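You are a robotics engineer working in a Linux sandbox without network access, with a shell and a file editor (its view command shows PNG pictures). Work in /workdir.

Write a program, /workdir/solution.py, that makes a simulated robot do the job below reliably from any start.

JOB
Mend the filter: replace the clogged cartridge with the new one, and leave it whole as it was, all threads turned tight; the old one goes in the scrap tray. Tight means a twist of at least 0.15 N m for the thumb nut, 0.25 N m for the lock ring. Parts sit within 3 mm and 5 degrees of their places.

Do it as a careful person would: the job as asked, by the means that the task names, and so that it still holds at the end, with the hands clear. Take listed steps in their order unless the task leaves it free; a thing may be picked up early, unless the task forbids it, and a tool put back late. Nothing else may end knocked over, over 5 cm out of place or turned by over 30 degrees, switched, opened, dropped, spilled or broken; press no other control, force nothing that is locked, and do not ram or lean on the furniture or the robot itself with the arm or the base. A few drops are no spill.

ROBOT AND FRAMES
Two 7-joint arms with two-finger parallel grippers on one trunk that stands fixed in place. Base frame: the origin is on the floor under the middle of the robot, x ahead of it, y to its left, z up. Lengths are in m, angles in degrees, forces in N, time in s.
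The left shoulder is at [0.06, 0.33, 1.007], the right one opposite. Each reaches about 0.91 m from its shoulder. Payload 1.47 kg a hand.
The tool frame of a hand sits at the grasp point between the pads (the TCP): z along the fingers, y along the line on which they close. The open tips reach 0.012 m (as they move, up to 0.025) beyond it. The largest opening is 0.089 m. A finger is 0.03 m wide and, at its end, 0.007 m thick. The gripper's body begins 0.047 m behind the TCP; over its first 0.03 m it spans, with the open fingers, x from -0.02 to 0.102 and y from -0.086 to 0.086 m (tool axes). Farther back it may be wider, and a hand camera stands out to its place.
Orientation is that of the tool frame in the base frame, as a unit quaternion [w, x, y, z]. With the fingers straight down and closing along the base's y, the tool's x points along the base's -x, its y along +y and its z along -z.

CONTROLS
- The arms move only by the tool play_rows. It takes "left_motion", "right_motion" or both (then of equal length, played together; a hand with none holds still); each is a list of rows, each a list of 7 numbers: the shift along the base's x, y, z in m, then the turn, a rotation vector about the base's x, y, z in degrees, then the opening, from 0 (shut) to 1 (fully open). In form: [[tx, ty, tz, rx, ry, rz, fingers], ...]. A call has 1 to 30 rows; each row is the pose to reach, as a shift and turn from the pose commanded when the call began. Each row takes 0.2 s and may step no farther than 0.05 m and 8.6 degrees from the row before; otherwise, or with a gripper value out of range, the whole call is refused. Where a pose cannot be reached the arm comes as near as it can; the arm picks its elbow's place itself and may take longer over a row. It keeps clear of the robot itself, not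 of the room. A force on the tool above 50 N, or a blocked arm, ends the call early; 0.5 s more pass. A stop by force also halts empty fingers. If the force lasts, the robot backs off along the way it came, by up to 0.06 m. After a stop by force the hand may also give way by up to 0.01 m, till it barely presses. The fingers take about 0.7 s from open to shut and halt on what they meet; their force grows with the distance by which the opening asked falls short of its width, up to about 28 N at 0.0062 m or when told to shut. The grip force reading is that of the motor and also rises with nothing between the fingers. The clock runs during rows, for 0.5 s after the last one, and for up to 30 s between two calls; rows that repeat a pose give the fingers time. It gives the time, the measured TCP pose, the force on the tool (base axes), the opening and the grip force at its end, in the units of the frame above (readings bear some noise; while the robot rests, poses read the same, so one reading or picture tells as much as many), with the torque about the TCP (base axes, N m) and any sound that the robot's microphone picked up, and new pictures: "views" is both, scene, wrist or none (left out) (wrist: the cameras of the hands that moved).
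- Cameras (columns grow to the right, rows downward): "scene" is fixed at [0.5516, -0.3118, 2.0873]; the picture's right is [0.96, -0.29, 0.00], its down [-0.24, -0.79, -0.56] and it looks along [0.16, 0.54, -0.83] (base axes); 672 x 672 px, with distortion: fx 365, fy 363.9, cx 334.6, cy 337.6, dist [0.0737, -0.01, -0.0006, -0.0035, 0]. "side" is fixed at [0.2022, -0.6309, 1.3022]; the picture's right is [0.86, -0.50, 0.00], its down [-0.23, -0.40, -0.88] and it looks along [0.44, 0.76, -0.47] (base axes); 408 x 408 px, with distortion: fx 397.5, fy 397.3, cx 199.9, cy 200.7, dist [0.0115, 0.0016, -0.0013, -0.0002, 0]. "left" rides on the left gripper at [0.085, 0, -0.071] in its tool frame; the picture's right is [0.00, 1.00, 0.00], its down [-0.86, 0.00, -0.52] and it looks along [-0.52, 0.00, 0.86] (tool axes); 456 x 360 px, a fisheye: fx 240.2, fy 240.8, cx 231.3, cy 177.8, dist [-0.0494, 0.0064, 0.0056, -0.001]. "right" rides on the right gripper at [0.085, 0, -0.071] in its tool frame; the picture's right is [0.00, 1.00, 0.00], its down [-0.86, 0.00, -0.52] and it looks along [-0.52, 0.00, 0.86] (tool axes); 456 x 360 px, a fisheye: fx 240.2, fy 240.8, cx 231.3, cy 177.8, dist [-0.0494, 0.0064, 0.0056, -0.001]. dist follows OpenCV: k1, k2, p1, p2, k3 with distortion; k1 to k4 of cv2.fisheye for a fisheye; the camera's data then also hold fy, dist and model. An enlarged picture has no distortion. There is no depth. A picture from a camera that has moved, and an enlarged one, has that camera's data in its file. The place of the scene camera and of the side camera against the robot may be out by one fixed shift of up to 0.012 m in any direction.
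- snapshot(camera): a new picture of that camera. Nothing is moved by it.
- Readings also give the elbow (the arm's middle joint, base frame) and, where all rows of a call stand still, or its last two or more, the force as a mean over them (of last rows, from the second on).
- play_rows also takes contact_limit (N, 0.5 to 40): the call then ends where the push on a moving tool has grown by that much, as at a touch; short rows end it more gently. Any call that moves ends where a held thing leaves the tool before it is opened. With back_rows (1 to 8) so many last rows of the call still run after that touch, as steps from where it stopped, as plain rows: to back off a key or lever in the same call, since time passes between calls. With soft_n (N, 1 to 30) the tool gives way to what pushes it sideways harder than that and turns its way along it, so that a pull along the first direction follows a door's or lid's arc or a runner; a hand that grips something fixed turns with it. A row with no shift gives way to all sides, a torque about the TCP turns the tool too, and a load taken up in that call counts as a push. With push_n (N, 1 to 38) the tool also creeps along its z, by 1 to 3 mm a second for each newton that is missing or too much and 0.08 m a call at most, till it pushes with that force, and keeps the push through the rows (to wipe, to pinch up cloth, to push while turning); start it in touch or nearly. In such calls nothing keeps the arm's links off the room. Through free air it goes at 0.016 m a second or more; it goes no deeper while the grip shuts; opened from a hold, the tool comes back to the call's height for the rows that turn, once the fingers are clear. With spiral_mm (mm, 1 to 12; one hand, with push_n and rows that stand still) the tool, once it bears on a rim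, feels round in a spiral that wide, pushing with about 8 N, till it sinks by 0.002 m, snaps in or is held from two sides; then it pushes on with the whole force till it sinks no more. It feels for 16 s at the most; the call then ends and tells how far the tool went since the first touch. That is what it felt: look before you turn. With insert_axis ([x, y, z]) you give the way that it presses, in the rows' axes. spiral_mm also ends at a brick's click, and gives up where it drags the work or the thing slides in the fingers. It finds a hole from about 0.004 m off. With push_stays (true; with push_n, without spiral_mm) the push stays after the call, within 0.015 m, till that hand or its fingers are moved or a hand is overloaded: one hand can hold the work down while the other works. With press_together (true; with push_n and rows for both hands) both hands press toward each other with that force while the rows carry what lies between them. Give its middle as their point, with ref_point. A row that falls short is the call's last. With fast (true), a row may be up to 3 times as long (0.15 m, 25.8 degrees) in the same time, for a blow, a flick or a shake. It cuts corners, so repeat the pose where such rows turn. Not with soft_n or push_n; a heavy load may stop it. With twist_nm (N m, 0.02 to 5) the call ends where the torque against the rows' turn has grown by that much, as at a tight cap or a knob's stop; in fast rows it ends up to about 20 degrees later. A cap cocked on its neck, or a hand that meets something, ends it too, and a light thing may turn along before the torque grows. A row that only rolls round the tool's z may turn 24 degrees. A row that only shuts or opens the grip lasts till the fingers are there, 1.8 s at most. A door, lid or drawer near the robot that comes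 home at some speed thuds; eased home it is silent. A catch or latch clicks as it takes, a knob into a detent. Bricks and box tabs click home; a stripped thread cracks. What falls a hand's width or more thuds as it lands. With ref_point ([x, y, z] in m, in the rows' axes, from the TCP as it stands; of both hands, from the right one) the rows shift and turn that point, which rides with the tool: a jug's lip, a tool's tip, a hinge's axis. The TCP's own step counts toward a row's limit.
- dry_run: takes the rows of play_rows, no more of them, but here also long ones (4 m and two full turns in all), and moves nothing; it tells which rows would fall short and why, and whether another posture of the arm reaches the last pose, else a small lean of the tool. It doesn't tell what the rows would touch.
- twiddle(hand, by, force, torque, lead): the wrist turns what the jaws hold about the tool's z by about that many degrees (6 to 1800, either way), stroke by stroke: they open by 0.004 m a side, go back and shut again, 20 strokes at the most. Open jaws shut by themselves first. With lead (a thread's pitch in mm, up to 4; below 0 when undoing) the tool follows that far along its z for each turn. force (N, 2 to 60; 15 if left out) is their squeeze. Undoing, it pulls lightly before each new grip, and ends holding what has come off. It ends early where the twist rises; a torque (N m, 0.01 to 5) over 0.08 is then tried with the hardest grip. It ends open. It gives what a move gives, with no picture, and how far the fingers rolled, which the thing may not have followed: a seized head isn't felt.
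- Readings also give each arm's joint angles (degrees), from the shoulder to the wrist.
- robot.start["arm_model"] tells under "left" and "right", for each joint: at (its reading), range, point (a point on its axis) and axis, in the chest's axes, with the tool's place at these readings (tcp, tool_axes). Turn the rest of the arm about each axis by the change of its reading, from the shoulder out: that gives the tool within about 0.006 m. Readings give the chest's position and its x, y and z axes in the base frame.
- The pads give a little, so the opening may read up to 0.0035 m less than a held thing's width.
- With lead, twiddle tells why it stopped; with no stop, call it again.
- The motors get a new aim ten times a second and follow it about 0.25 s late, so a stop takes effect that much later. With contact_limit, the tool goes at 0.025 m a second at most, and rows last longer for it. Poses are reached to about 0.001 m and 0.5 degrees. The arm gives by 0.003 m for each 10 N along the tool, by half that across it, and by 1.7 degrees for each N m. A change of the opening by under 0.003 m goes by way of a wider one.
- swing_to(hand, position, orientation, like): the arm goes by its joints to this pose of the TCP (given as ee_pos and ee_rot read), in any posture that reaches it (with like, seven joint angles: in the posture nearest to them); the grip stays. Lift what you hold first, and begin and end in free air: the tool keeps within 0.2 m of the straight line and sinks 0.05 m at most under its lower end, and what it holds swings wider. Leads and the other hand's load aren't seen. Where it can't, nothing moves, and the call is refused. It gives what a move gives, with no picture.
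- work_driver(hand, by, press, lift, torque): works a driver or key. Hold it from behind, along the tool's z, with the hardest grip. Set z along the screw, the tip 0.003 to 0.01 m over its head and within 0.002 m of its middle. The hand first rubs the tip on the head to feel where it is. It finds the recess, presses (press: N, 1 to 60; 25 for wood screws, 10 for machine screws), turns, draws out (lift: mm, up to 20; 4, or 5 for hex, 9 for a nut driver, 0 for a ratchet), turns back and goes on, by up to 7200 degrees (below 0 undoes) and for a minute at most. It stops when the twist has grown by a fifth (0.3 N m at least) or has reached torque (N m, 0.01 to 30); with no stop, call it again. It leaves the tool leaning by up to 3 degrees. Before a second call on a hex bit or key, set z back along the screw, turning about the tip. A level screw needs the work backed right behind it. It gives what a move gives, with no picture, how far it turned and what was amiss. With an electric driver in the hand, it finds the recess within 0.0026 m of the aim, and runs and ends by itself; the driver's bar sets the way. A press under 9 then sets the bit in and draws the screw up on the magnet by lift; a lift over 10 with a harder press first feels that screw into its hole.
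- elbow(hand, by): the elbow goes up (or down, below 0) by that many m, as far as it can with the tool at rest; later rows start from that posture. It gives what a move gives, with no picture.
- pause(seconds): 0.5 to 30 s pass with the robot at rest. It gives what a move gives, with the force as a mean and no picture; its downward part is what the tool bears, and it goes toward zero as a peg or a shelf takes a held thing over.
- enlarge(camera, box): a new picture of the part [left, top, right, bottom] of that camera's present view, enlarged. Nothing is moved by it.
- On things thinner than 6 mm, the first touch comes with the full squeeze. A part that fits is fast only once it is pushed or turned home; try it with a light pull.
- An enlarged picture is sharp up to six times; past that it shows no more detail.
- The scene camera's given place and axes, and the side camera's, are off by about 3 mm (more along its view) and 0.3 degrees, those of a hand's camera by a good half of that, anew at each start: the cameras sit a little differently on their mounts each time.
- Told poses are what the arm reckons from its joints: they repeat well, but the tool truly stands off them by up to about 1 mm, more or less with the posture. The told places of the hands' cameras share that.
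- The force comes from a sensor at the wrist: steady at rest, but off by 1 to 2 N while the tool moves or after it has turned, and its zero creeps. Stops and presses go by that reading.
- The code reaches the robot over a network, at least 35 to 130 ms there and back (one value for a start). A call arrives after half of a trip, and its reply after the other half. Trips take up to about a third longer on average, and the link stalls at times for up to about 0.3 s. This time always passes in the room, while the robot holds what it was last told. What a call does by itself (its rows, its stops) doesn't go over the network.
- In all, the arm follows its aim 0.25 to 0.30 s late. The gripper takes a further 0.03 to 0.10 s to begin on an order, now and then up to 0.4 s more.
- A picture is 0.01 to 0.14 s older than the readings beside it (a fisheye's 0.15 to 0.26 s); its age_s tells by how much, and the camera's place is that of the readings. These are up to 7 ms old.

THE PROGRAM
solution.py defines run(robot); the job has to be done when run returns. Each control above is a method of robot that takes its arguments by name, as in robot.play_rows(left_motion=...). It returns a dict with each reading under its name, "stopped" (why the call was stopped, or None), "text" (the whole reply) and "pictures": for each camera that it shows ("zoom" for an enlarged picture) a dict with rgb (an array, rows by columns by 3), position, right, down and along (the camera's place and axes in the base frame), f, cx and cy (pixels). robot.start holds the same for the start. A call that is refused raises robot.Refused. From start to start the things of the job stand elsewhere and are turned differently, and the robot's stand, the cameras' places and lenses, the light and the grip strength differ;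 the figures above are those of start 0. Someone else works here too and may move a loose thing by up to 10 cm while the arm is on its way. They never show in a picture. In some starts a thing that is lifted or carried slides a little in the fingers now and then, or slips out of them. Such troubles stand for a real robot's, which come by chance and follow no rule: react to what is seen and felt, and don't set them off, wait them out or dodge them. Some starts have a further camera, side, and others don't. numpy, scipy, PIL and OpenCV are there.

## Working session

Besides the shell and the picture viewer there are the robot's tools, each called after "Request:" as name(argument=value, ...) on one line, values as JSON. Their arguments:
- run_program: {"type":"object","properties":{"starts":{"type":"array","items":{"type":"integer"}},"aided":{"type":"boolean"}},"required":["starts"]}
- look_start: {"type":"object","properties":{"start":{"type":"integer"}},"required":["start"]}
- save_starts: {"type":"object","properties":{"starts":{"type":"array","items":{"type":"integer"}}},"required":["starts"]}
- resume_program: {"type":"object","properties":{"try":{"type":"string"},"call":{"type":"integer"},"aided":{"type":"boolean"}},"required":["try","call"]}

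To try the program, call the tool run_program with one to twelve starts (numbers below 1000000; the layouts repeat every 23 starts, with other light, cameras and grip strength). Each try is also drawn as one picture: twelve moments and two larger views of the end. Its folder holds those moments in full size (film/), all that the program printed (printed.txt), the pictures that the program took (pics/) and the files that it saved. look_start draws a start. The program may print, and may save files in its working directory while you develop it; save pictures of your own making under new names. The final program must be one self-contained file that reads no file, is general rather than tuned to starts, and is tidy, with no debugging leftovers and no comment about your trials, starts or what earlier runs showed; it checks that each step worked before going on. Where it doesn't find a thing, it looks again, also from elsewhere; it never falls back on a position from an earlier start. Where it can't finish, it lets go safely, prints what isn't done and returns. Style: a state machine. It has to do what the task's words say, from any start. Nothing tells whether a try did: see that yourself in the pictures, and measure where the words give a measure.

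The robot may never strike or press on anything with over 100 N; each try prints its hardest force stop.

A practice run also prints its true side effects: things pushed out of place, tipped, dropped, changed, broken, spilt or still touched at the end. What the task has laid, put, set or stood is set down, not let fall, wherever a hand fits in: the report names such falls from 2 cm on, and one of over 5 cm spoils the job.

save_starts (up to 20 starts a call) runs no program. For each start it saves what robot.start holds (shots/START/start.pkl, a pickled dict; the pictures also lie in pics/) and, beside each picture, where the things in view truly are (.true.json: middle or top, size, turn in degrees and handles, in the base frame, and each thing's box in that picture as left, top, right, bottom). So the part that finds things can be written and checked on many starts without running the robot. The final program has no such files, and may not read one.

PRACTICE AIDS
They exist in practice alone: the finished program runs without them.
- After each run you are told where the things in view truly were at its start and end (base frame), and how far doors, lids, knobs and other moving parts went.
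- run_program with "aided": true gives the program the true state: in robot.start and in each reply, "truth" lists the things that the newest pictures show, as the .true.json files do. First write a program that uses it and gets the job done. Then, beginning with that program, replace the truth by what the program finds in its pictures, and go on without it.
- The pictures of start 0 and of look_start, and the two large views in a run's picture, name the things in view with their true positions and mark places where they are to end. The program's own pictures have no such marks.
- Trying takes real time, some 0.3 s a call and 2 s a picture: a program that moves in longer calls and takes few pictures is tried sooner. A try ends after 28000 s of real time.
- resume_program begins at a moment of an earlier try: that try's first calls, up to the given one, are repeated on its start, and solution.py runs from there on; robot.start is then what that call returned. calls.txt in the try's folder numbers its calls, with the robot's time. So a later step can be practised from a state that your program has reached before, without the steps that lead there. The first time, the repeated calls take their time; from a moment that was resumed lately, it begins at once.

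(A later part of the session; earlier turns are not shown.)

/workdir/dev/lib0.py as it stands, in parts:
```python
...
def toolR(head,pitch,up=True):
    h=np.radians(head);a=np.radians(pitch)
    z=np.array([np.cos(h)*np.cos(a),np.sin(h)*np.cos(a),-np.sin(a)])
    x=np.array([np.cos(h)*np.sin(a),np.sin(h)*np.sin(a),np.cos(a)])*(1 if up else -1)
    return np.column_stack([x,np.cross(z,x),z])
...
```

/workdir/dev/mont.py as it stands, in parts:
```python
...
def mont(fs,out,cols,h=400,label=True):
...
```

Request:
run_program(starts=[23,24,25,26,27,28,30,32,33,39,41,44], aided=true)

```text
start 23: the program ran to its end; ended at 27 s after 15 calls; force stops 0; side effects: none; picture: runs/010_start23/film.png
truly, at the start (base frame, m): filter head middle [0.687, 0.11, 0.829], turned -45.0 degrees; new cartridge middle [0.727, 0.393, 0.756], turned 175.0 degrees; end disc middle [0.687, 0.11, 0.893], turned -45.0 degrees; filter dome middle [0.687, 0.11, 0.866], turned -45.0 degrees; thumb nut middle [0.687, 0.11, 0.904], turned -45.0 degrees; lock ring middle [0.687, 0.11, 0.81], turned -45.0 degrees; clogged cartridge middle [0.687, 0.11, 0.852], turned -45.0 degrees; filter scrap top [0.65, -0.213, 0.753], turned -96.0 degrees
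truly, at the end (base frame, m): filter head middle [0.687, 0.11, 0.829], turned -45.0 degrees; new cartridge middle [0.727, 0.393, 0.756], turned 175.0 degrees; end disc middle [0.687, 0.11, 0.893], turned -45.0 degrees; filter dome middle [0.687, 0.11, 0.866], turned -45.0 degrees; thumb nut middle [0.687, 0.11, 0.904], turned -45.0 degrees; lock ring middle [0.687, 0.11, 0.81], turned -45.0 degrees; clogged cartridge middle [0.687, 0.11, 0.852], turned -45.0 degrees; filter scrap top [0.65, -0.213, 0.753], turned -96.0 degrees; filter board middle [0.677, 0.025, 0.744], turned -96.0 degrees; filter leaflet middle [0.984, 0.024, 0.873], turned -89.0 degrees; scrap tray middle [0.65, -0.213, 0.764], turned -96.0 degrees
over t=6.5 p=[0.5303 0.1803 1.1197] z=[ 0.5   -0.002 -0.866] yaw=179.9 F=[ 0.5  2.  -1.5] T=[-0.32 -0.11 -0.12] w=0.0889 ff=0.1 q=[ 31. -18.  -8. 121. -18.  50.  31.] stop=None
LAY filter board {'name': 'filter board', 'centre': [0.677, 0.025, 0.744], 'size': [0.64, 0.27, 0.009], 'yaw': -96.0, 'tilt': 0, 'foot_top_z': [0.74, 0.749]}
touch t=26.1 p=[0.6869 0.11   0.9465] z=[-0.001 -0.004 -1.   ] yaw=160.8 F=[-0.2  0.2  0.8] T=[-0.01  0.02  0.01] w=0.0 ff=22.9 q=[23. 43. -7. 59.  5. 78. -2.] stop=stopped in row 8 (left hand): the force on the tool changed by as much as was asked; the commanded pose now lies on the row's line, as far along as the tool got
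     >> left joints allow a turn about the tool's z of: [180.0, -190.0] | stopped in row 8 (left hand): the force on the tool changed by as much as was asked; the commanded pose now lies on the row's line, as far along as the tool got
real 57.972628355026245

start 24: the program ran to its end; ended at 80 s after 57 calls; force stops 0; side effects: none; picture: runs/010_start24/film.png
truly, at the start (base frame, m): filter head middle [0.651, 0.323, 0.829], turned -87.0 degrees; new cartridge middle [0.655, 0.164, 0.785], turned -111.0 degrees; end disc middle [0.651, 0.323, 0.893], turned -87.0 degrees; filter dome middle [0.651, 0.323, 0.866], turned -87.0 degrees; thumb nut middle [0.651, 0.323, 0.904], turned -87.0 degrees; lock ring middle [0.651, 0.323, 0.81], turned -87.0 degrees; clogged cartridge middle [0.651, 0.323, 0.852], turned -87.0 degrees; filter scrap top [0.647, -0.049, 0.753], turned -93.0 degrees; scrap tray middle [0.647, -0.049, 0.764], turned -93.0 degrees
truly, at the end (base frame, m): filter head middle [0.651, 0.323, 0.829], turned -87.0 degrees; new cartridge middle [0.654, 0.162, 0.785], turned -112.0 degrees; end disc middle [0.651, 0.323, 0.893], turned -87.0 degrees; filter dome middle [0.651, 0.323, 0.866], turned -87.0 degrees; thumb nut middle [0.651, 0.323, 0.904], turned -87.0 degrees; lock ring middle [0.651, 0.323, 0.81], turned -87.0 degrees; clogged cartridge middle [0.651, 0.323, 0.852], turned -87.0 degrees; filter scrap top [0.647, -0.049, 0.753], turned -93.0 degrees; filter board middle [0.66, 0.191, 0.744], turned -93.0 degrees; scrap tray middle [0.647, -0.049, 0.764], turned -93.0 degrees; filter leaflet middle [0.982, 0.3, 0.873], turned -94.0 degrees
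over t=8.0 p=[0.5299 0.1799 1.1197] z=[ 0.499  0.001 -0.867] yaw=179.9 F=[-1.9  2.6 -1.7] T=[-0.3  -0.34 -0.19] w=0.0887 ff=0.0 q=[ 31. -18.  -8. 121. -18.  50.  31.] stop=None
LAY filter board {'name': 'filter board', 'centre': [0.66, 0.191, 0.744], 'size': [0.64, 0.27, 0.009], 'yaw': -93.0, 'tilt': 0, 'foot_top_z': [0.74, 0.749]}
touch t=26.5 p=[0.651  0.3232 0.9461] z=[-0.002 -0.002 -1.   ] yaw=179.1 F=[-0.3  0.1  0.8] T=[-0.01 -0.01  0.  ] w=0.0 ff=22.5 q=[ 17.  26. -21.  88.  10.  68.  -6.] stop=stopped in row 7 (left hand): the force on the tool changed by as much as was asked; the commanded pose now lies on the row's line, as far along as the tool got
     >> left joints allow a turn about the tool's z of: [180.0, -200.0] | stopped in row 7 (left hand): the force on the tool changed by as much as was asked; the commanded pose now lies on the row's line, as far along as the tool got
0 [  0  -1 -25] 0 34 | [  0  -1 -25] 0 34 | [  0  -1 -25] 0 34 | [  1  -1 -25] 0 34
1 [ -1   0 -25] 0 34 | [  0   0 -25] 0 34 | [  0   0 -25] 0 34 | [ -1  -1 -25] 0 34
2 [  0   0 -26] 0 34 | [  0  -1 -26] 0 34 | [  0  -1 -26] 0 34 | [  1  -1 -25] 0 34
real 200.736389875412

start 25: the program ran to its end; ended at 83 s after 57 calls; force stops 0; side effects: none; picture: runs/010_start25/film.png
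truly, at the start (base frame, m): filter head middle [0.721, 0.27, 0.829], turned -90.0 degrees; new cartridge middle [0.669, 0.421, 0.785], turned 98.0 degrees; end disc middle [0.721, 0.27, 0.893], turned -90.0 degrees; filter dome middle [0.721, 0.27, 0.866], turned -90.0 degrees; thumb nut middle [0.721, 0.27, 0.904], turned -90.0 degrees; lock ring middle [0.721, 0.27, 0.81], turned -90.0 degrees; clogged cartridge middle [0.721, 0.27, 0.852], turned -90.0 degrees; filter scrap top [0.757, -0.013, 0.753], turned -87.0 degrees
truly, at the end (base frame, m): filter head middle [0.721, 0.27, 0.829], turned -90.0 degrees; new cartridge middle [0.669, 0.427, 0.785], turned 99.0 degrees; end disc middle [0.721, 0.27, 0.893], turned -90.0 degrees; filter dome middle [0.721, 0.27, 0.866], turned -90.0 degrees; thumb nut middle [0.721, 0.27, 0.904], turned -90.0 degrees; lock ring middle [0.721, 0.27, 0.81], turned -90.0 degrees; clogged cartridge middle [0.721, 0.27, 0.852], turned -90.0 degrees; filter scrap top [0.757, -0.013, 0.753], turned -87.0 degrees; filter board middle [0.746, 0.227, 0.744], turned -87.0 degrees
over t=7.6 p=[0.5296 0.1796 1.1201] z=[ 0.502  0.004 -0.865] yaw=-179.8 F=[ 1.2  1.7 -2.4] T=[-0.17  0.02 -0.04] w=0.0887 ff=0.0 q=[ 32. -18.  -8. 121. -18.  50.  32.] stop=None
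LAY filter board {'name': 'filter board', 'centre': [0.746, 0.227, 0.744], 'size': [0.64, 0.27, 0.009], 'yaw': -87.0, 'tilt': 0, 'foot_top_z': [0.74, 0.749]}
touch t=26.4 p=[0.7204 0.2703 0.9472] z=[ 0.002  0.002 -1.   ] yaw=174.6 F=[-0.3 -0.2  0.6] T=[0.03 0.01 0.01] w=0.0 ff=22.7 q=[ 12.  43. -11.  60.   8.  78.  -4.] stop=stopped in row 7 (left hand): the force on the tool changed by as much as was asked; the commanded pose now lies on the row's line, as far along as the tool got
     >> left joints allow a turn about the tool's z of: [180.0, -190.0] | stopped in row 7 (left hand): the force on the tool changed by as much as was asked; the commanded pose now lies on the row's line, as far along as the tool got
0 [  0   2 -24] 0 34 | [  1   1 -24] 0 34 | [  0   2 -24] 0 34 | [  0   2 -25] 0 34
1 [ -1   2 -26] 0 34 | [  0   2 -27] 0 34 | [ -1   2 -27] 0 34 | [ -1   2 -27] 0 34
2 [  1   2 -26] 0 34 | [  1   2 -25] 0 34 | [  1   2 -25] 0 34 | [  1   2 -25] 0 34
real 203.36492037773132

start 26: the program ran to its end; ended at 85 s after 57 calls; force stops 0; side effects: none; picture: runs/010_start26/film.png
truly, at the start (base frame, m): filter head middle [0.723, 0.149, 0.829], turned -51.0 degrees; new cartridge middle [0.668, 0.277, 0.785], turned -175.0 degrees; end disc middle [0.723, 0.149, 0.893], turned -51.0 degrees; filter dome middle [0.723, 0.149, 0.866], turned -51.0 degrees; thumb nut middle [0.723, 0.149, 0.904], turned -51.0 degrees; lock ring middle [0.723, 0.149, 0.81], turned -51.0 degrees; clogged cartridge middle [0.723, 0.149, 0.852], turned -51.0 degrees; filter scrap top [0.707, -0.202, 0.753], turned -88.0 degrees
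truly, at the end (base frame, m): filter head middle [0.723, 0.149, 0.829], turned -51.0 degrees; new cartridge middle [0.669, 0.278, 0.785], turned -177.0 degrees; end disc middle [0.723, 0.149, 0.893], turned -51.0 degrees; filter dome middle [0.723, 0.149, 0.866], turned -51.0 degrees; thumb nut middle [0.723, 0.149, 0.904], turned -51.0 degrees; lock ring middle [0.723, 0.149, 0.81], turned -51.0 degrees; clogged cartridge middle [0.723, 0.149, 0.852], turned -51.0 degrees; filter scrap top [0.707, -0.202, 0.753], turned -88.0 degrees; filter board middle [0.699, 0.037, 0.744], turned -88.0 degrees; filter leaflet middle [0.982, 0.058, 0.873], turned -88.0 degrees
over t=7.2 p=[0.5298 0.1802 1.1205] z=[ 0.502  0.001 -0.865] yaw=179.8 F=[-0.3 -0.3 -0.3] T=[ 0.04 -0.03 -0.02] w=0.0887 ff=0.1 q=[ 28. -18.  -6. 121. -17.  50.  30.] stop=None
LAY filter board {'name': 'filter board', 'centre': [0.699, 0.037, 0.744], 'size': [0.64, 0.27, 0.009], 'yaw': -88.0, 'tilt': 0, 'foot_top_z': [0.74, 0.749]}
touch t=27.9 p=[0.7231 0.1493 0.9466] z=[ 0. -0. -1.] yaw=164.6 F=[-0.4  0.2  0.6] T=[0. 0. 0.] w=0.0 ff=21.6 q=[18. 52. -8. 43.  6. 85. -2.] stop=stopped in row 7 (left hand): the force on the tool changed by as much as was asked; the commanded pose now lies on the row's line, as far along as the tool got
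     >> left joints allow a turn about the tool's z of: [180.0, -180.0] | stopped in row 7 (left hand): the force on the tool changed by as much as was asked; the commanded pose now lies on the row's line, as far along as the tool got
0 [  1   1 -25] 0 34 | [  0   0 -25] 0 34 | [  0   0 -25] 0 34 | [  0   1 -25] 0 34
1 [  0   1 -25] 0 34 | [  0   1 -25] 0 34 | [  1   1 -25] 0 34 | [  0   0 -26] 0 34
2 [  0   0 -27] 0 33 | [  0   0 -27] 0 33 | [  0   0 -27] 0 33 | [  0   0 -27] 0 33
real 223.4667284488678

start 27: the program ran to its end; ended at 82 s after 57 calls; force stops 0; side effects: none; picture: runs/010_start27/film.png
truly, at the start (base frame, m): filter head middle [0.701, 0.115, 0.829], turned -100.0 degrees; new cartridge middle [0.665, 0.37, 0.785], turned -143.0 degrees; end disc middle [0.701, 0.115, 0.893], turned -100.0 degrees; filter dome middle [0.701, 0.115, 0.866], turned -100.0 degrees; thumb nut middle [0.701, 0.115, 0.904], turned -100.0 degrees; lock ring middle [0.701, 0.115, 0.81], turned -100.0 degrees; clogged cartridge middle [0.701, 0.115, 0.852], turned -100.0 degrees; filter scrap top [0.666, -0.169, 0.753], turned -95.0 degrees; filter board middle [0.685, 0.07, 0.744], turned -95.0 degrees
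truly, at the end (base frame, m): filter head middle [0.701, 0.115, 0.829], turned -100.0 degrees; new cartridge middle [0.666, 0.372, 0.785], turned -139.0 degrees; end disc middle [0.701, 0.115, 0.893], turned -100.0 degrees; filter dome middle [0.701, 0.115, 0.866], turned -100.0 degrees; thumb nut middle [0.701, 0.115, 0.904], turned -100.0 degrees; lock ring middle [0.701, 0.115, 0.81], turned -100.0 degrees; clogged cartridge middle [0.701, 0.115, 0.852], turned -100.0 degrees; filter scrap top [0.666, -0.169, 0.753], turned -95.0 degrees; filter board middle [0.685, 0.07, 0.744], turned -95.0 degrees
over t=7.4 p=[0.5298 0.1798 1.1203] z=[ 0.499  0.001 -0.867] yaw=-179.9 F=[-0.3 -0.4  0. ] T=[ 0.07 -0.03  0.02] w=0.0888 ff=0.1 q=[ 29. -18.  -6. 121. -17.  50.  30.] stop=None
LAY filter board {'name': 'filter board', 'centre': [0.685, 0.07, 0.744], 'size': [0.64, 0.27, 0.009], 'yaw': -95.0, 'tilt': 0, 'foot_top_z': [0.74, 0.749]}
touch t=27.4 p=[0.7009 0.1148 0.9465] z=[ 0.     0.002 -1.   ] yaw=161.4 F=[-0.3  0.1  0.5] T=[-0.01  0.   -0.01] w=0.0 ff=19.4 q=[21. 47. -5. 52.  3. 81. -2.] stop=stopped in row 7 (left hand): the force on the tool changed by as much as was asked; the commanded pose now lies on the row's line, as far along as the tool got
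     >> left joints allow a turn about the tool's z of: [180.0, -190.0] | stopped in row 7 (left hand): the force on the tool changed by as much as was asked; the commanded pose now lies on the row's line, as far along as the tool got
0 [  1   1 -23] 0 32 | [  1   0 -24] 0 32 | [  0   1 -24] 1 32 | [  0   0 -24] 1 32
1 [  0   1 -25] 0 32 | [ -1   0 -26] 0 32 | [  0   1 -26] 0 32 | [  0   1 -25] 0 32
2 [  0   1 -25] 0 32 | [ -1   1 -25] 0 32 | [  0   1 -25] 0 32 | [ -2   1 -36] 3 32
real 232.0085368156433

start 28: the program ran to its end; ended at 84 s after 57 calls; force stops 0; side effects: none; picture: runs/010_start28/film.png
truly, at the start (base frame, m): filter head middle [0.702, 0.219, 0.829], turned -87.0 degrees; new cartridge middle [0.671, 0.366, 0.785], turned 106.0 degrees; end disc middle [0.702, 0.219, 0.893], turned -87.0 degrees; filter dome middle [0.702, 0.219, 0.866], turned -87.0 degrees; thumb nut middle [0.702, 0.219, 0.904], turned -87.0 degrees; lock ring middle [0.702, 0.219, 0.81], turned -87.0 degrees; clogged cartridge middle [0.702, 0.219, 0.852], turned -87.0 degrees; filter scrap top [0.722, -0.082, 0.753], turned -84.0 degrees
truly, at the end (base frame, m): filter head middle [0.702, 0.219, 0.829], turned -87.0 degrees; new cartridge middle [0.671, 0.365, 0.785], turned 107.0 degrees; end disc middle [0.702, 0.219, 0.893], turned -87.0 degrees; filter dome middle [0.702, 0.219, 0.866], turned -87.0 degrees; thumb nut middle [0.702, 0.219, 0.904], turned -87.0 degrees; lock ring middle [0.702, 0.219, 0.81], turned -87.0 degrees; clogged cartridge middle [0.702, 0.219, 0.852], turned -87.0 degrees; filter scrap top [0.722, -0.082, 0.753], turned -84.0 degrees; filter board middle [0.697, 0.157, 0.744], turned -84.0 degrees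; filter leaflet middle [0.989, 0.169, 0.873], turned -87.0 degrees
over t=6.9 p=[0.5305 0.1798 1.1199] z=[ 0.502  0.001 -0.865] yaw=-179.9 F=[-0.2 -0.2 -0.4] T=[ 0.02 -0.14  0.  ] w=0.0888 ff=0.1 q=[ 30. -18.  -7. 121. -18.  50.  31.] stop=None
LAY filter board {'name': 'filter board', 'centre': [0.697, 0.157, 0.744], 'size': [0.64, 0.27, 0.009], 'yaw': -84.0, 'tilt': 0, 'foot_top_z': [0.74, 0.749]}
touch t=27.2 p=[0.7014 0.2193 0.9463] z=[ 0. -0. -1.] yaw=170.0 F=[-0.2  0.1  0.7] T=[0.   0.   0.01] w=0.0 ff=21.7 q=[ 17.  39. -11.  66.   7.  76.  -4.] stop=stopped in row 7 (left hand): the force on the tool changed by as much as was asked; the commanded pose now lies on the row's line, as far along as the tool got
     >> left joints allow a turn about the tool's z of: [180.0, -190.0] | stopped in row 7 (left hand): the force on the tool changed by as much as was asked; the commanded pose now lies on the row's line, as far along as the tool got
0 [ -1   0 -24] 0 33 | [ -1   0 -24] 0 33 | [ -1   0 -24] 0 33 | [ -1   0 -25] 0 33
1 [  1   0 -24] 0 33 | [  0   0 -24] 0 33 | [  0   0 -25] 0 33 | [  0   0 -25] 0 33
2 [ -1   0 -25] 0 33 | [  0   0 -25] 0 33 | [ -1   0 -25] 0 33 | [  0   0 -25] 0 33
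real 227.09562039375305

start 30: the program ran to its end; ended at 85 s after 57 calls; force stops 0; side effects: none; picture: runs/010_start30/film.png
truly, at the start (base frame, m): filter head middle [0.682, 0.116, 0.829], turned -113.0 degrees; new cartridge middle [0.824, 0.217, 0.785], turned -139.0 degrees; end disc middle [0.682, 0.116, 0.893], turned -113.0 degrees; filter dome middle [0.682, 0.116, 0.866], turned -113.0 degrees; thumb nut middle [0.682, 0.116, 0.904], turned -113.0 degrees; lock ring middle [0.682, 0.116, 0.81], turned -113.0 degrees; clogged cartridge middle [0.682, 0.116, 0.852], turned -113.0 degrees; filter scrap top [0.723, -0.16, 0.753], turned -86.0 degrees
truly, at the end (base frame, m): filter head middle [0.682, 0.116, 0.829], turned -113.0 degrees; new cartridge middle [0.826, 0.217, 0.785], turned -139.0 degrees; end disc middle [0.682, 0.116, 0.893], turned -113.0 degrees; filter dome middle [0.682, 0.116, 0.866], turned -113.0 degrees; thumb nut middle [0.682, 0.116, 0.904], turned -113.0 degrees; lock ring middle [0.682, 0.116, 0.81], turned -113.0 degrees; clogged cartridge middle [0.682, 0.116, 0.852], turned -113.0 degrees; filter scrap top [0.723, -0.16, 0.753], turned -86.0 degrees; filter leaflet middle [0.991, 0.13, 0.873], turned -92.0 degrees; filter board middle [0.707, 0.079, 0.744], turned -86.0 degrees; scrap tray middle [0.723, -0.16, 0.764], turned -86.0 degrees
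over t=6.2 p=[0.5304 0.1802 1.1199] z=[ 0.502  0.    -0.865] yaw=-180.0 F=[-0.7 -0.4  0.5] T=[ 0.08 -0.15  0.09] w=0.0888 ff=0.1 q=[ 30. -18.  -8. 121. -18.  50.  31.] stop=None
LAY filter board {'name': 'filter board', 'centre': [0.707, 0.079, 0.744], 'size': [0.64, 0.27, 0.009], 'yaw': -86.0, 'tilt': 0, 'foot_top_z': [0.74, 0.749]}
touch t=26.3 p=[0.6824 0.1159 0.9461] z=[-0.002 -0.002 -1.   ] yaw=160.9 F=[0. 0. 1.] T=[0.02 0.02 0.  ] w=0.0 ff=22.9 q=[22. 41. -5. 62.  4. 77. -2.] stop=stopped in row 7 (left hand): the force on the tool changed by as much as was asked; the commanded pose now lies on the row's line, as far along as the tool got
     >> left joints allow a turn about the tool's z of: [190.0, -190.0] | stopped in row 7 (left hand): the force on the tool changed by as much as was asked; the commanded pose now lies on the row's line, as far along as the tool got
0 [  0   0 -25] 0 34 | [  0   0 -25] 0 34 | [  0   0 -25] 0 34 | [  1   0 -24] 0 34
1 [  0   1 -21] 0 34 | [  0   0 -22] 0 34 | [  0   0 -22] 0 34 | [  0   0 -22] 0 34
2 [ -1   0 -24] 0 34 | [ -1   0 -24] 0 34 | [  0   1 -25] 0 34 | [  0   0 -25] 0 34
real 199.46601128578186

start 32: the program ran to its end; ended at 83 s after 57 calls; force stops 0; side effects: none; picture: runs/010_start32/film.png
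truly, at the start (base frame, m): filter head middle [0.705, 0.248, 0.829], turned -106.0 degrees; new cartridge middle [0.598, 0.39, 0.785], turned -157.0 degrees; end disc middle [0.705, 0.248, 0.893], turned -106.0 degrees; filter dome middle [0.705, 0.248, 0.866], turned -106.0 degrees; thumb nut middle [0.705, 0.248, 0.904], turned -106.0 degrees; lock ring middle [0.705, 0.248, 0.81], turned -106.0 degrees; clogged cartridge middle [0.705, 0.248, 0.852], turned -106.0 degrees; filter scrap top [0.683, 0.036, 0.753], turned -89.0 degrees; scrap tray middle [0.683, 0.036, 0.764], turned -89.0 degrees
truly, at the end (base frame, m): filter head middle [0.705, 0.248, 0.829], turned -106.0 degrees; new cartridge middle [0.598, 0.389, 0.785], turned -158.0 degrees; end disc middle [0.705, 0.248, 0.893], turned -106.0 degrees; filter dome middle [0.705, 0.248, 0.866], turned -106.0 degrees; thumb nut middle [0.705, 0.248, 0.904], turned -106.0 degrees; lock ring middle [0.705, 0.248, 0.81], turned -106.0 degrees; clogged cartridge middle [0.705, 0.248, 0.852], turned -106.0 degrees; filter scrap top [0.683, 0.036, 0.753], turned -89.0 degrees; filter board middle [0.678, 0.276, 0.744], turned -89.0 degrees; filter leaflet middle [0.956, 0.262, 0.873], turned -92.0 degrees; scrap tray middle [0.683, 0.036, 0.764], turned -89.0 degrees
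over t=6.3 p=[0.5302 0.1799 1.1199] z=[ 0.502  0.001 -0.865] yaw=179.9 F=[-0.4  0.1  0.4] T=[-0.01  0.    0.  ] w=0.0888 ff=0.1 q=[ 30. -18.  -7. 121. -17.  50.  30.] stop=None
LAY filter board {'name': 'filter board', 'centre': [0.678, 0.276, 0.744], 'size': [0.64, 0.27, 0.009], 'yaw': -89.0, 'tilt': 0, 'foot_top_z': [0.74, 0.749]}
touch t=25.9 p=[0.7054 0.2478 0.9468] z=[ 0.     0.002 -1.   ] yaw=172.4 F=[0.1 0.1 0.5] T=[ 0.   -0.02  0.01] w=0.0 ff=23.2 q=[ 15.  39. -12.  66.   8.  76.  -4.] stop=stopped in row 7 (left hand): the force on the tool changed by as much as was asked; the commanded pose now lies on the row's line, as far along as the tool got
     >> left joints allow a turn about the tool's z of: [180.0, -190.0] | stopped in row 7 (left hand): the force on the tool changed by as much as was asked; the commanded pose now lies on the row's line, as far along as the tool got
0 [  1   0 -25] 0 34 | [  1   0 -25] 0 34 | [  0   0 -25] 0 34 | [  0   0 -25] 0 34
1 [  0   0 -26] 0 34 | [  0   0 -25] 0 34 | [ -1   0 -26] 0 34 | [  0  -1 -25] 0 34
2 [ -1  -1 -26] 0 34 | [  0   0 -26] 0 34 | [  0   0 -25] 0 34 | [ -1  -1 -26] 0 34
real 216.03035497665405

start 33: the program ran to its end; ended at 39 s after 23 calls; force stops 0; side effects: none; picture: runs/010_start33/film.png
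truly, at the start (base frame, m): filter head middle [0.724, 0.284, 0.829], turned -114.0 degrees; new cartridge middle [0.69, 0.444, 0.785], turned 100.0 degrees; end disc middle [0.724, 0.284, 0.893], turned -114.0 degrees; filter dome middle [0.724, 0.284, 0.866], turned -114.0 degrees; thumb nut middle [0.724, 0.284, 0.904], turned -114.0 degrees; lock ring middle [0.724, 0.284, 0.81], turned -114.0 degrees; clogged cartridge middle [0.724, 0.284, 0.852], turned -114.0 degrees; filter scrap top [0.689, -0.044, 0.753], turned -94.0 degrees; scrap tray middle [0.689, -0.044, 0.764], turned -94.0 degrees
truly, at the end (base frame, m): filter head middle [0.724, 0.284, 0.829], turned -114.0 degrees; new cartridge middle [0.661, 0.448, 0.765], turned 93.0 degrees; end disc middle [0.724, 0.284, 0.893], turned -114.0 degrees; filter dome middle [0.724, 0.284, 0.866], turned -114.0 degrees; thumb nut middle [0.724, 0.284, 0.904], turned -114.0 degrees; lock ring middle [0.724, 0.284, 0.81], turned -114.0 degrees; clogged cartridge middle [0.724, 0.284, 0.852], turned -114.0 degrees; filter scrap top [0.689, -0.044, 0.753], turned -94.0 degrees; filter board middle [0.707, 0.195, 0.744], turned -94.0 degrees
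over t=7.0 p=[0.5298 0.1802 1.1199] z=[ 0.499 -0.002 -0.867] yaw=180.0 F=[-0.5  1.3 -1. ] T=[-0.18 -0.15 -0.06] w=0.0887 ff=0.1 q=[ 31. -18.  -8. 121. -18.  50.  31.] stop=None
LAY filter board {'name': 'filter board', 'centre': [0.707, 0.195, 0.744], 'size': [0.64, 0.27, 0.009], 'yaw': -94.0, 'tilt': 0, 'foot_top_z': [0.74, 0.749]}
touch t=25.7 p=[0.7242 0.2842 0.9462] z=[ 0. -0. -1.] yaw=175.9 F=[-0.2 -0.4  0.5] T=[0.05 0.   0.  ] w=0.0 ff=21.8 q=[ 10.  44. -11.  58.   8.  79.  -4.] stop=stopped in row 7 (left hand): the force on the tool changed by as much as was asked; the commanded pose now lies on the row's line, as far along as the tool got
     >> left joints allow a turn about the tool's z of: [180.0, -190.0] | stopped in row 7 (left hand): the force on the tool changed by as much as was asked; the commanded pose now lies on the row's line, as far along as the tool got
LOST t=38.8 p=[0.5894 0.4431 0.9796] z=[ 0.494  0.089 -0.865] yaw=-169.7 F=[ 0.  -0.5 -0.2] T=[ 0.08 -0.03  0.03] w=0.0 ff=22.4 q=[  6.  -4. -18. 132.  -0.  22.  -2.] stop=stopped in row 4 (left hand): the held thing left the tool; the commanded pose is now the measured one
     >> left joints allow a turn about the tool's z of: [170.0, -180.0] | heard: thud | stopped in row 4 (left hand): the held thing left the tool; the commanded pose is now the measured one
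0 [  0   0 -26] 0 34 | [  72    5 -215] 90 0
real 94.55170965194702

start 39: the program ran to its end; ended at 86 s after 57 calls; force stops 0; side effects: none; picture: runs/010_start39/film.png
truly, at the start (base frame, m): filter head middle [0.645, 0.366, 0.829], turned -65.0 degrees; new cartridge middle [0.746, 0.223, 0.785], turned 6.0 degrees; end disc middle [0.645, 0.366, 0.893], turned -65.0 degrees; filter dome middle [0.645, 0.366, 0.866], turned -65.0 degrees; thumb nut middle [0.645, 0.366, 0.904], turned -65.0 degrees; lock ring middle [0.645, 0.366, 0.81], turned -65.0 degrees; clogged cartridge middle [0.645, 0.366, 0.852], turned -65.0 degrees; filter scrap top [0.681, 0.004, 0.753], turned -89.0 degrees
truly, at the end (base frame, m): filter head middle [0.645, 0.366, 0.829], turned -65.0 degrees; new cartridge middle [0.748, 0.223, 0.785], turned 5.0 degrees; end disc middle [0.645, 0.366, 0.893], turned -65.0 degrees; filter dome middle [0.645, 0.366, 0.866], turned -65.0 degrees; thumb nut middle [0.645, 0.366, 0.904], turned -65.0 degrees; lock ring middle [0.645, 0.366, 0.81], turned -65.0 degrees; clogged cartridge middle [0.645, 0.366, 0.852], turned -65.0 degrees; filter scrap top [0.681, 0.004, 0.753], turned -89.0 degrees; filter board middle [0.675, 0.244, 0.744], turned -89.0 degrees; filter leaflet middle [0.968, 0.18, 0.873], turned -96.0 degrees; scrap tray middle [0.681, 0.004, 0.764], turned -89.0 degrees
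over t=6.2 p=[0.5298 0.1799 1.12  ] z=[ 0.497  0.002 -0.868] yaw=-180.0 F=[ 0.5 -0.3  0.6] T=[-0.14 -0.01  0.  ] w=0.089 ff=0.0 q=[ 30. -18.  -7. 121. -17.  51.  30.] stop=None
LAY filter board {'name': 'filter board', 'centre': [0.675, 0.244, 0.744], 'size': [0.64, 0.27, 0.009], 'yaw': -89.0, 'tilt': 0, 'foot_top_z': [0.74, 0.749]}
touch t=25.3 p=[0.6451 0.366  0.9465] z=[ 0.    -0.002 -1.   ] yaw=-176.7 F=[0.4 0.4 0.5] T=[-0.05  0.04  0.01] w=0.0 ff=21.6 q=[ 15.  25. -23.  89.  10.  68.  -7.] stop=stopped in row 7 (left hand): the force on the tool changed by as much as was asked; the commanded pose now lies on the row's line, as far along as the tool got
     >> left joints allow a turn about the tool's z of: [180.0, -200.0] | stopped in row 7 (left hand): the force on the tool changed by as much as was asked; the commanded pose now lies on the row's line, as far along as the tool got
0 [  0   1 -24] 0 34 | [  0   1 -24] 0 34 | [  0   0 -25] 0 34 | [  1   1 -24] 0 34
1 [  0   1 -24] 0 34 | [  1   0 -25] 0 34 | [  0   0 -25] 0 34 | [  1   0 -25] 0 34
2 [  1   0 -25] 0 34 | [  0   0 -25] 0 34 | [  1   0 -25] 0 34 | [  0   0 -25] 0 34
real 216.3879098892212

start 41: the program ran to its end; ended at 89 s after 57 calls; force stops 0; side effects: none; picture: runs/010_start41/film.png
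truly, at the start (base frame, m): filter head middle [0.704, 0.107, 0.829], turned -112.0 degrees; new cartridge middle [0.821, 0.248, 0.785], turned -165.0 degrees; end disc middle [0.704, 0.107, 0.893], turned -112.0 degrees; filter dome middle [0.704, 0.107, 0.866], turned -112.0 degrees; thumb nut middle [0.704, 0.107, 0.904], turned -112.0 degrees; lock ring middle [0.704, 0.107, 0.81], turned -112.0 degrees; clogged cartridge middle [0.704, 0.107, 0.852], turned -112.0 degrees; filter scrap top [0.644, -0.2, 0.753], turned -98.0 degrees
truly, at the end (base frame, m): filter head middle [0.704, 0.107, 0.829], turned -112.0 degrees; new cartridge middle [0.822, 0.247, 0.785], turned -165.0 degrees; end disc middle [0.704, 0.107, 0.893], turned -112.0 degrees; filter dome middle [0.704, 0.107, 0.866], turned -112.0 degrees; thumb nut middle [0.704, 0.107, 0.904], turned -112.0 degrees; lock ring middle [0.704, 0.107, 0.81], turned -112.0 degrees; clogged cartridge middle [0.704, 0.107, 0.852], turned -112.0 degrees; filter scrap top [0.644, -0.2, 0.753], turned -98.0 degrees; filter leaflet middle [0.984, 0.127, 0.873], turned -88.0 degrees; filter board middle [0.679, 0.037, 0.744], turned -98.0 degrees
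over t=7.0 p=[0.5303 0.1802 1.1201] z=[ 0.5    0.    -0.866] yaw=-180.0 F=[-0.9  0.6  1.2] T=[-0.06 -0.04  0.02] w=0.0888 ff=0.0 q=[ 32. -18.  -8. 121. -18.  50.  31.] stop=None
LAY filter board {'name': 'filter board', 'centre': [0.679, 0.037, 0.744], 'size': [0.64, 0.27, 0.009], 'yaw': -98.0, 'tilt': 0, 'foot_top_z': [0.74, 0.749]}
touch t=26.1 p=[0.704  0.1068 0.946 ] z=[ 0.002 -0.    -1.   ] yaw=160.7 F=[-0.1  0.3  0.7] T=[-0.02  0.03  0.  ] w=0.0 ff=22.8 q=[21. 49. -3. 48.  2. 83. -1.] stop=stopped in row 7 (left hand): the force on the tool changed by as much as was asked; the commanded pose now lies on the row's line, as far along as the tool got
     >> left joints allow a turn about the tool's z of: [180.0, -180.0] | stopped in row 7 (left hand): the force on the tool changed by as much as was asked; the commanded pose now lies on the row's line, as far along as the tool got
0 [  0  -1 -26] 0 34 | [ -1   0 -26] 0 34 | [  0  -1 -25] 0 34 | [  0   0 -25] 0 34
1 [  0   0 -24] 0 34 | [  0  -1 -24] 0 34 | [  0  -1 -24] 0 34 | [  0  -1 -24] 0 34
2 [  0   0 -25] 0 34 | [  1   0 -25] 0 34 | [  0   0 -25] 0 34 | [  0   0 -24] 0 34
real 228.67937469482422

start 44: the program ran to its end; ended at 89 s after 57 calls; force stops 0; side effects: none; picture: runs/010_start44/film.png
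truly, at the start (base frame, m): filter head middle [0.719, 0.28, 0.829], turned -130.0 degrees; new cartridge middle [0.824, 0.408, 0.785], turned -100.0 degrees; end disc middle [0.719, 0.28, 0.893], turned -130.0 degrees; filter dome middle [0.719, 0.28, 0.866], turned -130.0 degrees; thumb nut middle [0.719, 0.28, 0.904], turned -130.0 degrees; lock ring middle [0.719, 0.28, 0.81], turned -130.0 degrees; clogged cartridge middle [0.719, 0.28, 0.852], turned -130.0 degrees; filter scrap top [0.671, 0.095, 0.753], turned 70.0 degrees
truly, at the end (base frame, m): filter head middle [0.719, 0.28, 0.829], turned -130.0 degrees; new cartridge middle [0.825, 0.409, 0.785], turned -100.0 degrees; end disc middle [0.719, 0.28, 0.893], turned -130.0 degrees; filter dome middle [0.719, 0.28, 0.866], turned -130.0 degrees; thumb nut middle [0.719, 0.28, 0.904], turned -130.0 degrees; lock ring middle [0.719, 0.28, 0.81], turned -130.0 degrees; clogged cartridge middle [0.719, 0.28, 0.852], turned -130.0 degrees; filter scrap top [0.671, 0.095, 0.753], turned 70.0 degrees; filter leaflet middle [1.034, 0.196, 0.873], turned -79.0 degrees; filter board middle [0.714, 0.168, 0.744], turned -94.0 degrees; scrap tray middle [0.671, 0.095, 0.764], turned 70.0 degrees
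over t=6.8 p=[0.5297 0.1797 1.1198] z=[ 0.495  0.    -0.869] yaw=-180.0 F=[ 0.5 -0.7 -0.5] T=[0.11 0.07 0.09] w=0.0888 ff=0.2 q=[ 30. -18.  -7. 121. -17.  51.  30.] stop=None
LAY filter board {'name': 'filter board', 'centre': [0.714, 0.168, 0.744], 'size': [0.64, 0.27, 0.009], 'yaw': -94.0, 'tilt': 0, 'foot_top_z': [0.74, 0.749]}
touch t=27.0 p=[0.7189 0.28   0.9461] z=[ 0.002 -0.    -1.   ] yaw=175.6 F=[ 0.1 -0.1  0.5] T=[0.02 0.02 0.  ] w=0.0 ff=21.4 q=[ 12.  42. -13.  61.   9.  78.  -4.] stop=stopped in row 7 (left hand): the force on the tool changed by as much as was asked; the commanded pose now lies on the row's line, as far along as the tool got
     >> left joints allow a turn about the tool's z of: [180.0, -190.0] | stopped in row 7 (left hand): the force on the tool changed by as much as was asked; the commanded pose now lies on the row's line, as far along as the tool got
0 [  0   1 -26] 0 32 | [  1   1 -26] 0 32 | [  1   0 -25] 0 32 | [  1   1 -25] 0 32
1 [  0   0 -24] 0 32 | [  0   0 -25] 0 32 | [  0   0 -25] 0 32 | [ -1   1 -25] 0 32
2 [  0   0 -24] 0 32 | [ -1   0 -24] 0 32 | [  0   0 -25] 0 32 | [  0   0 -24] 0 32
real 213.5809862613678
```

```bash
cd /workdir
cat > dev/data.py <<'EOF'
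import pickle,glob,sys
sys.path.insert(0,'/workdir/dev')
def load(pat):
    return {f.split('/')[-2]:pickle.load(open(f,'rb')) for f in sorted(glob.glob('/workdir/runs/'+pat+'/data.pkl'))}
EOF
cd dev; python3 -c "
from data import *; from mont import mont
D=load('010_*')
mont([[e for e in d if e['tag']=='over'][0]['cam']['rgb'][...,::-1].copy() for d in D.values()],'/workdir/v/a.jpg',4,360)
mont([e['cam']['rgb'][...,::-1].copy() for k,d in list(D.items())[::2] for e in d if e['tag']=='cal'],'/workdir/v/b.jpg',8,220)
"
```

```text
(no output)
```

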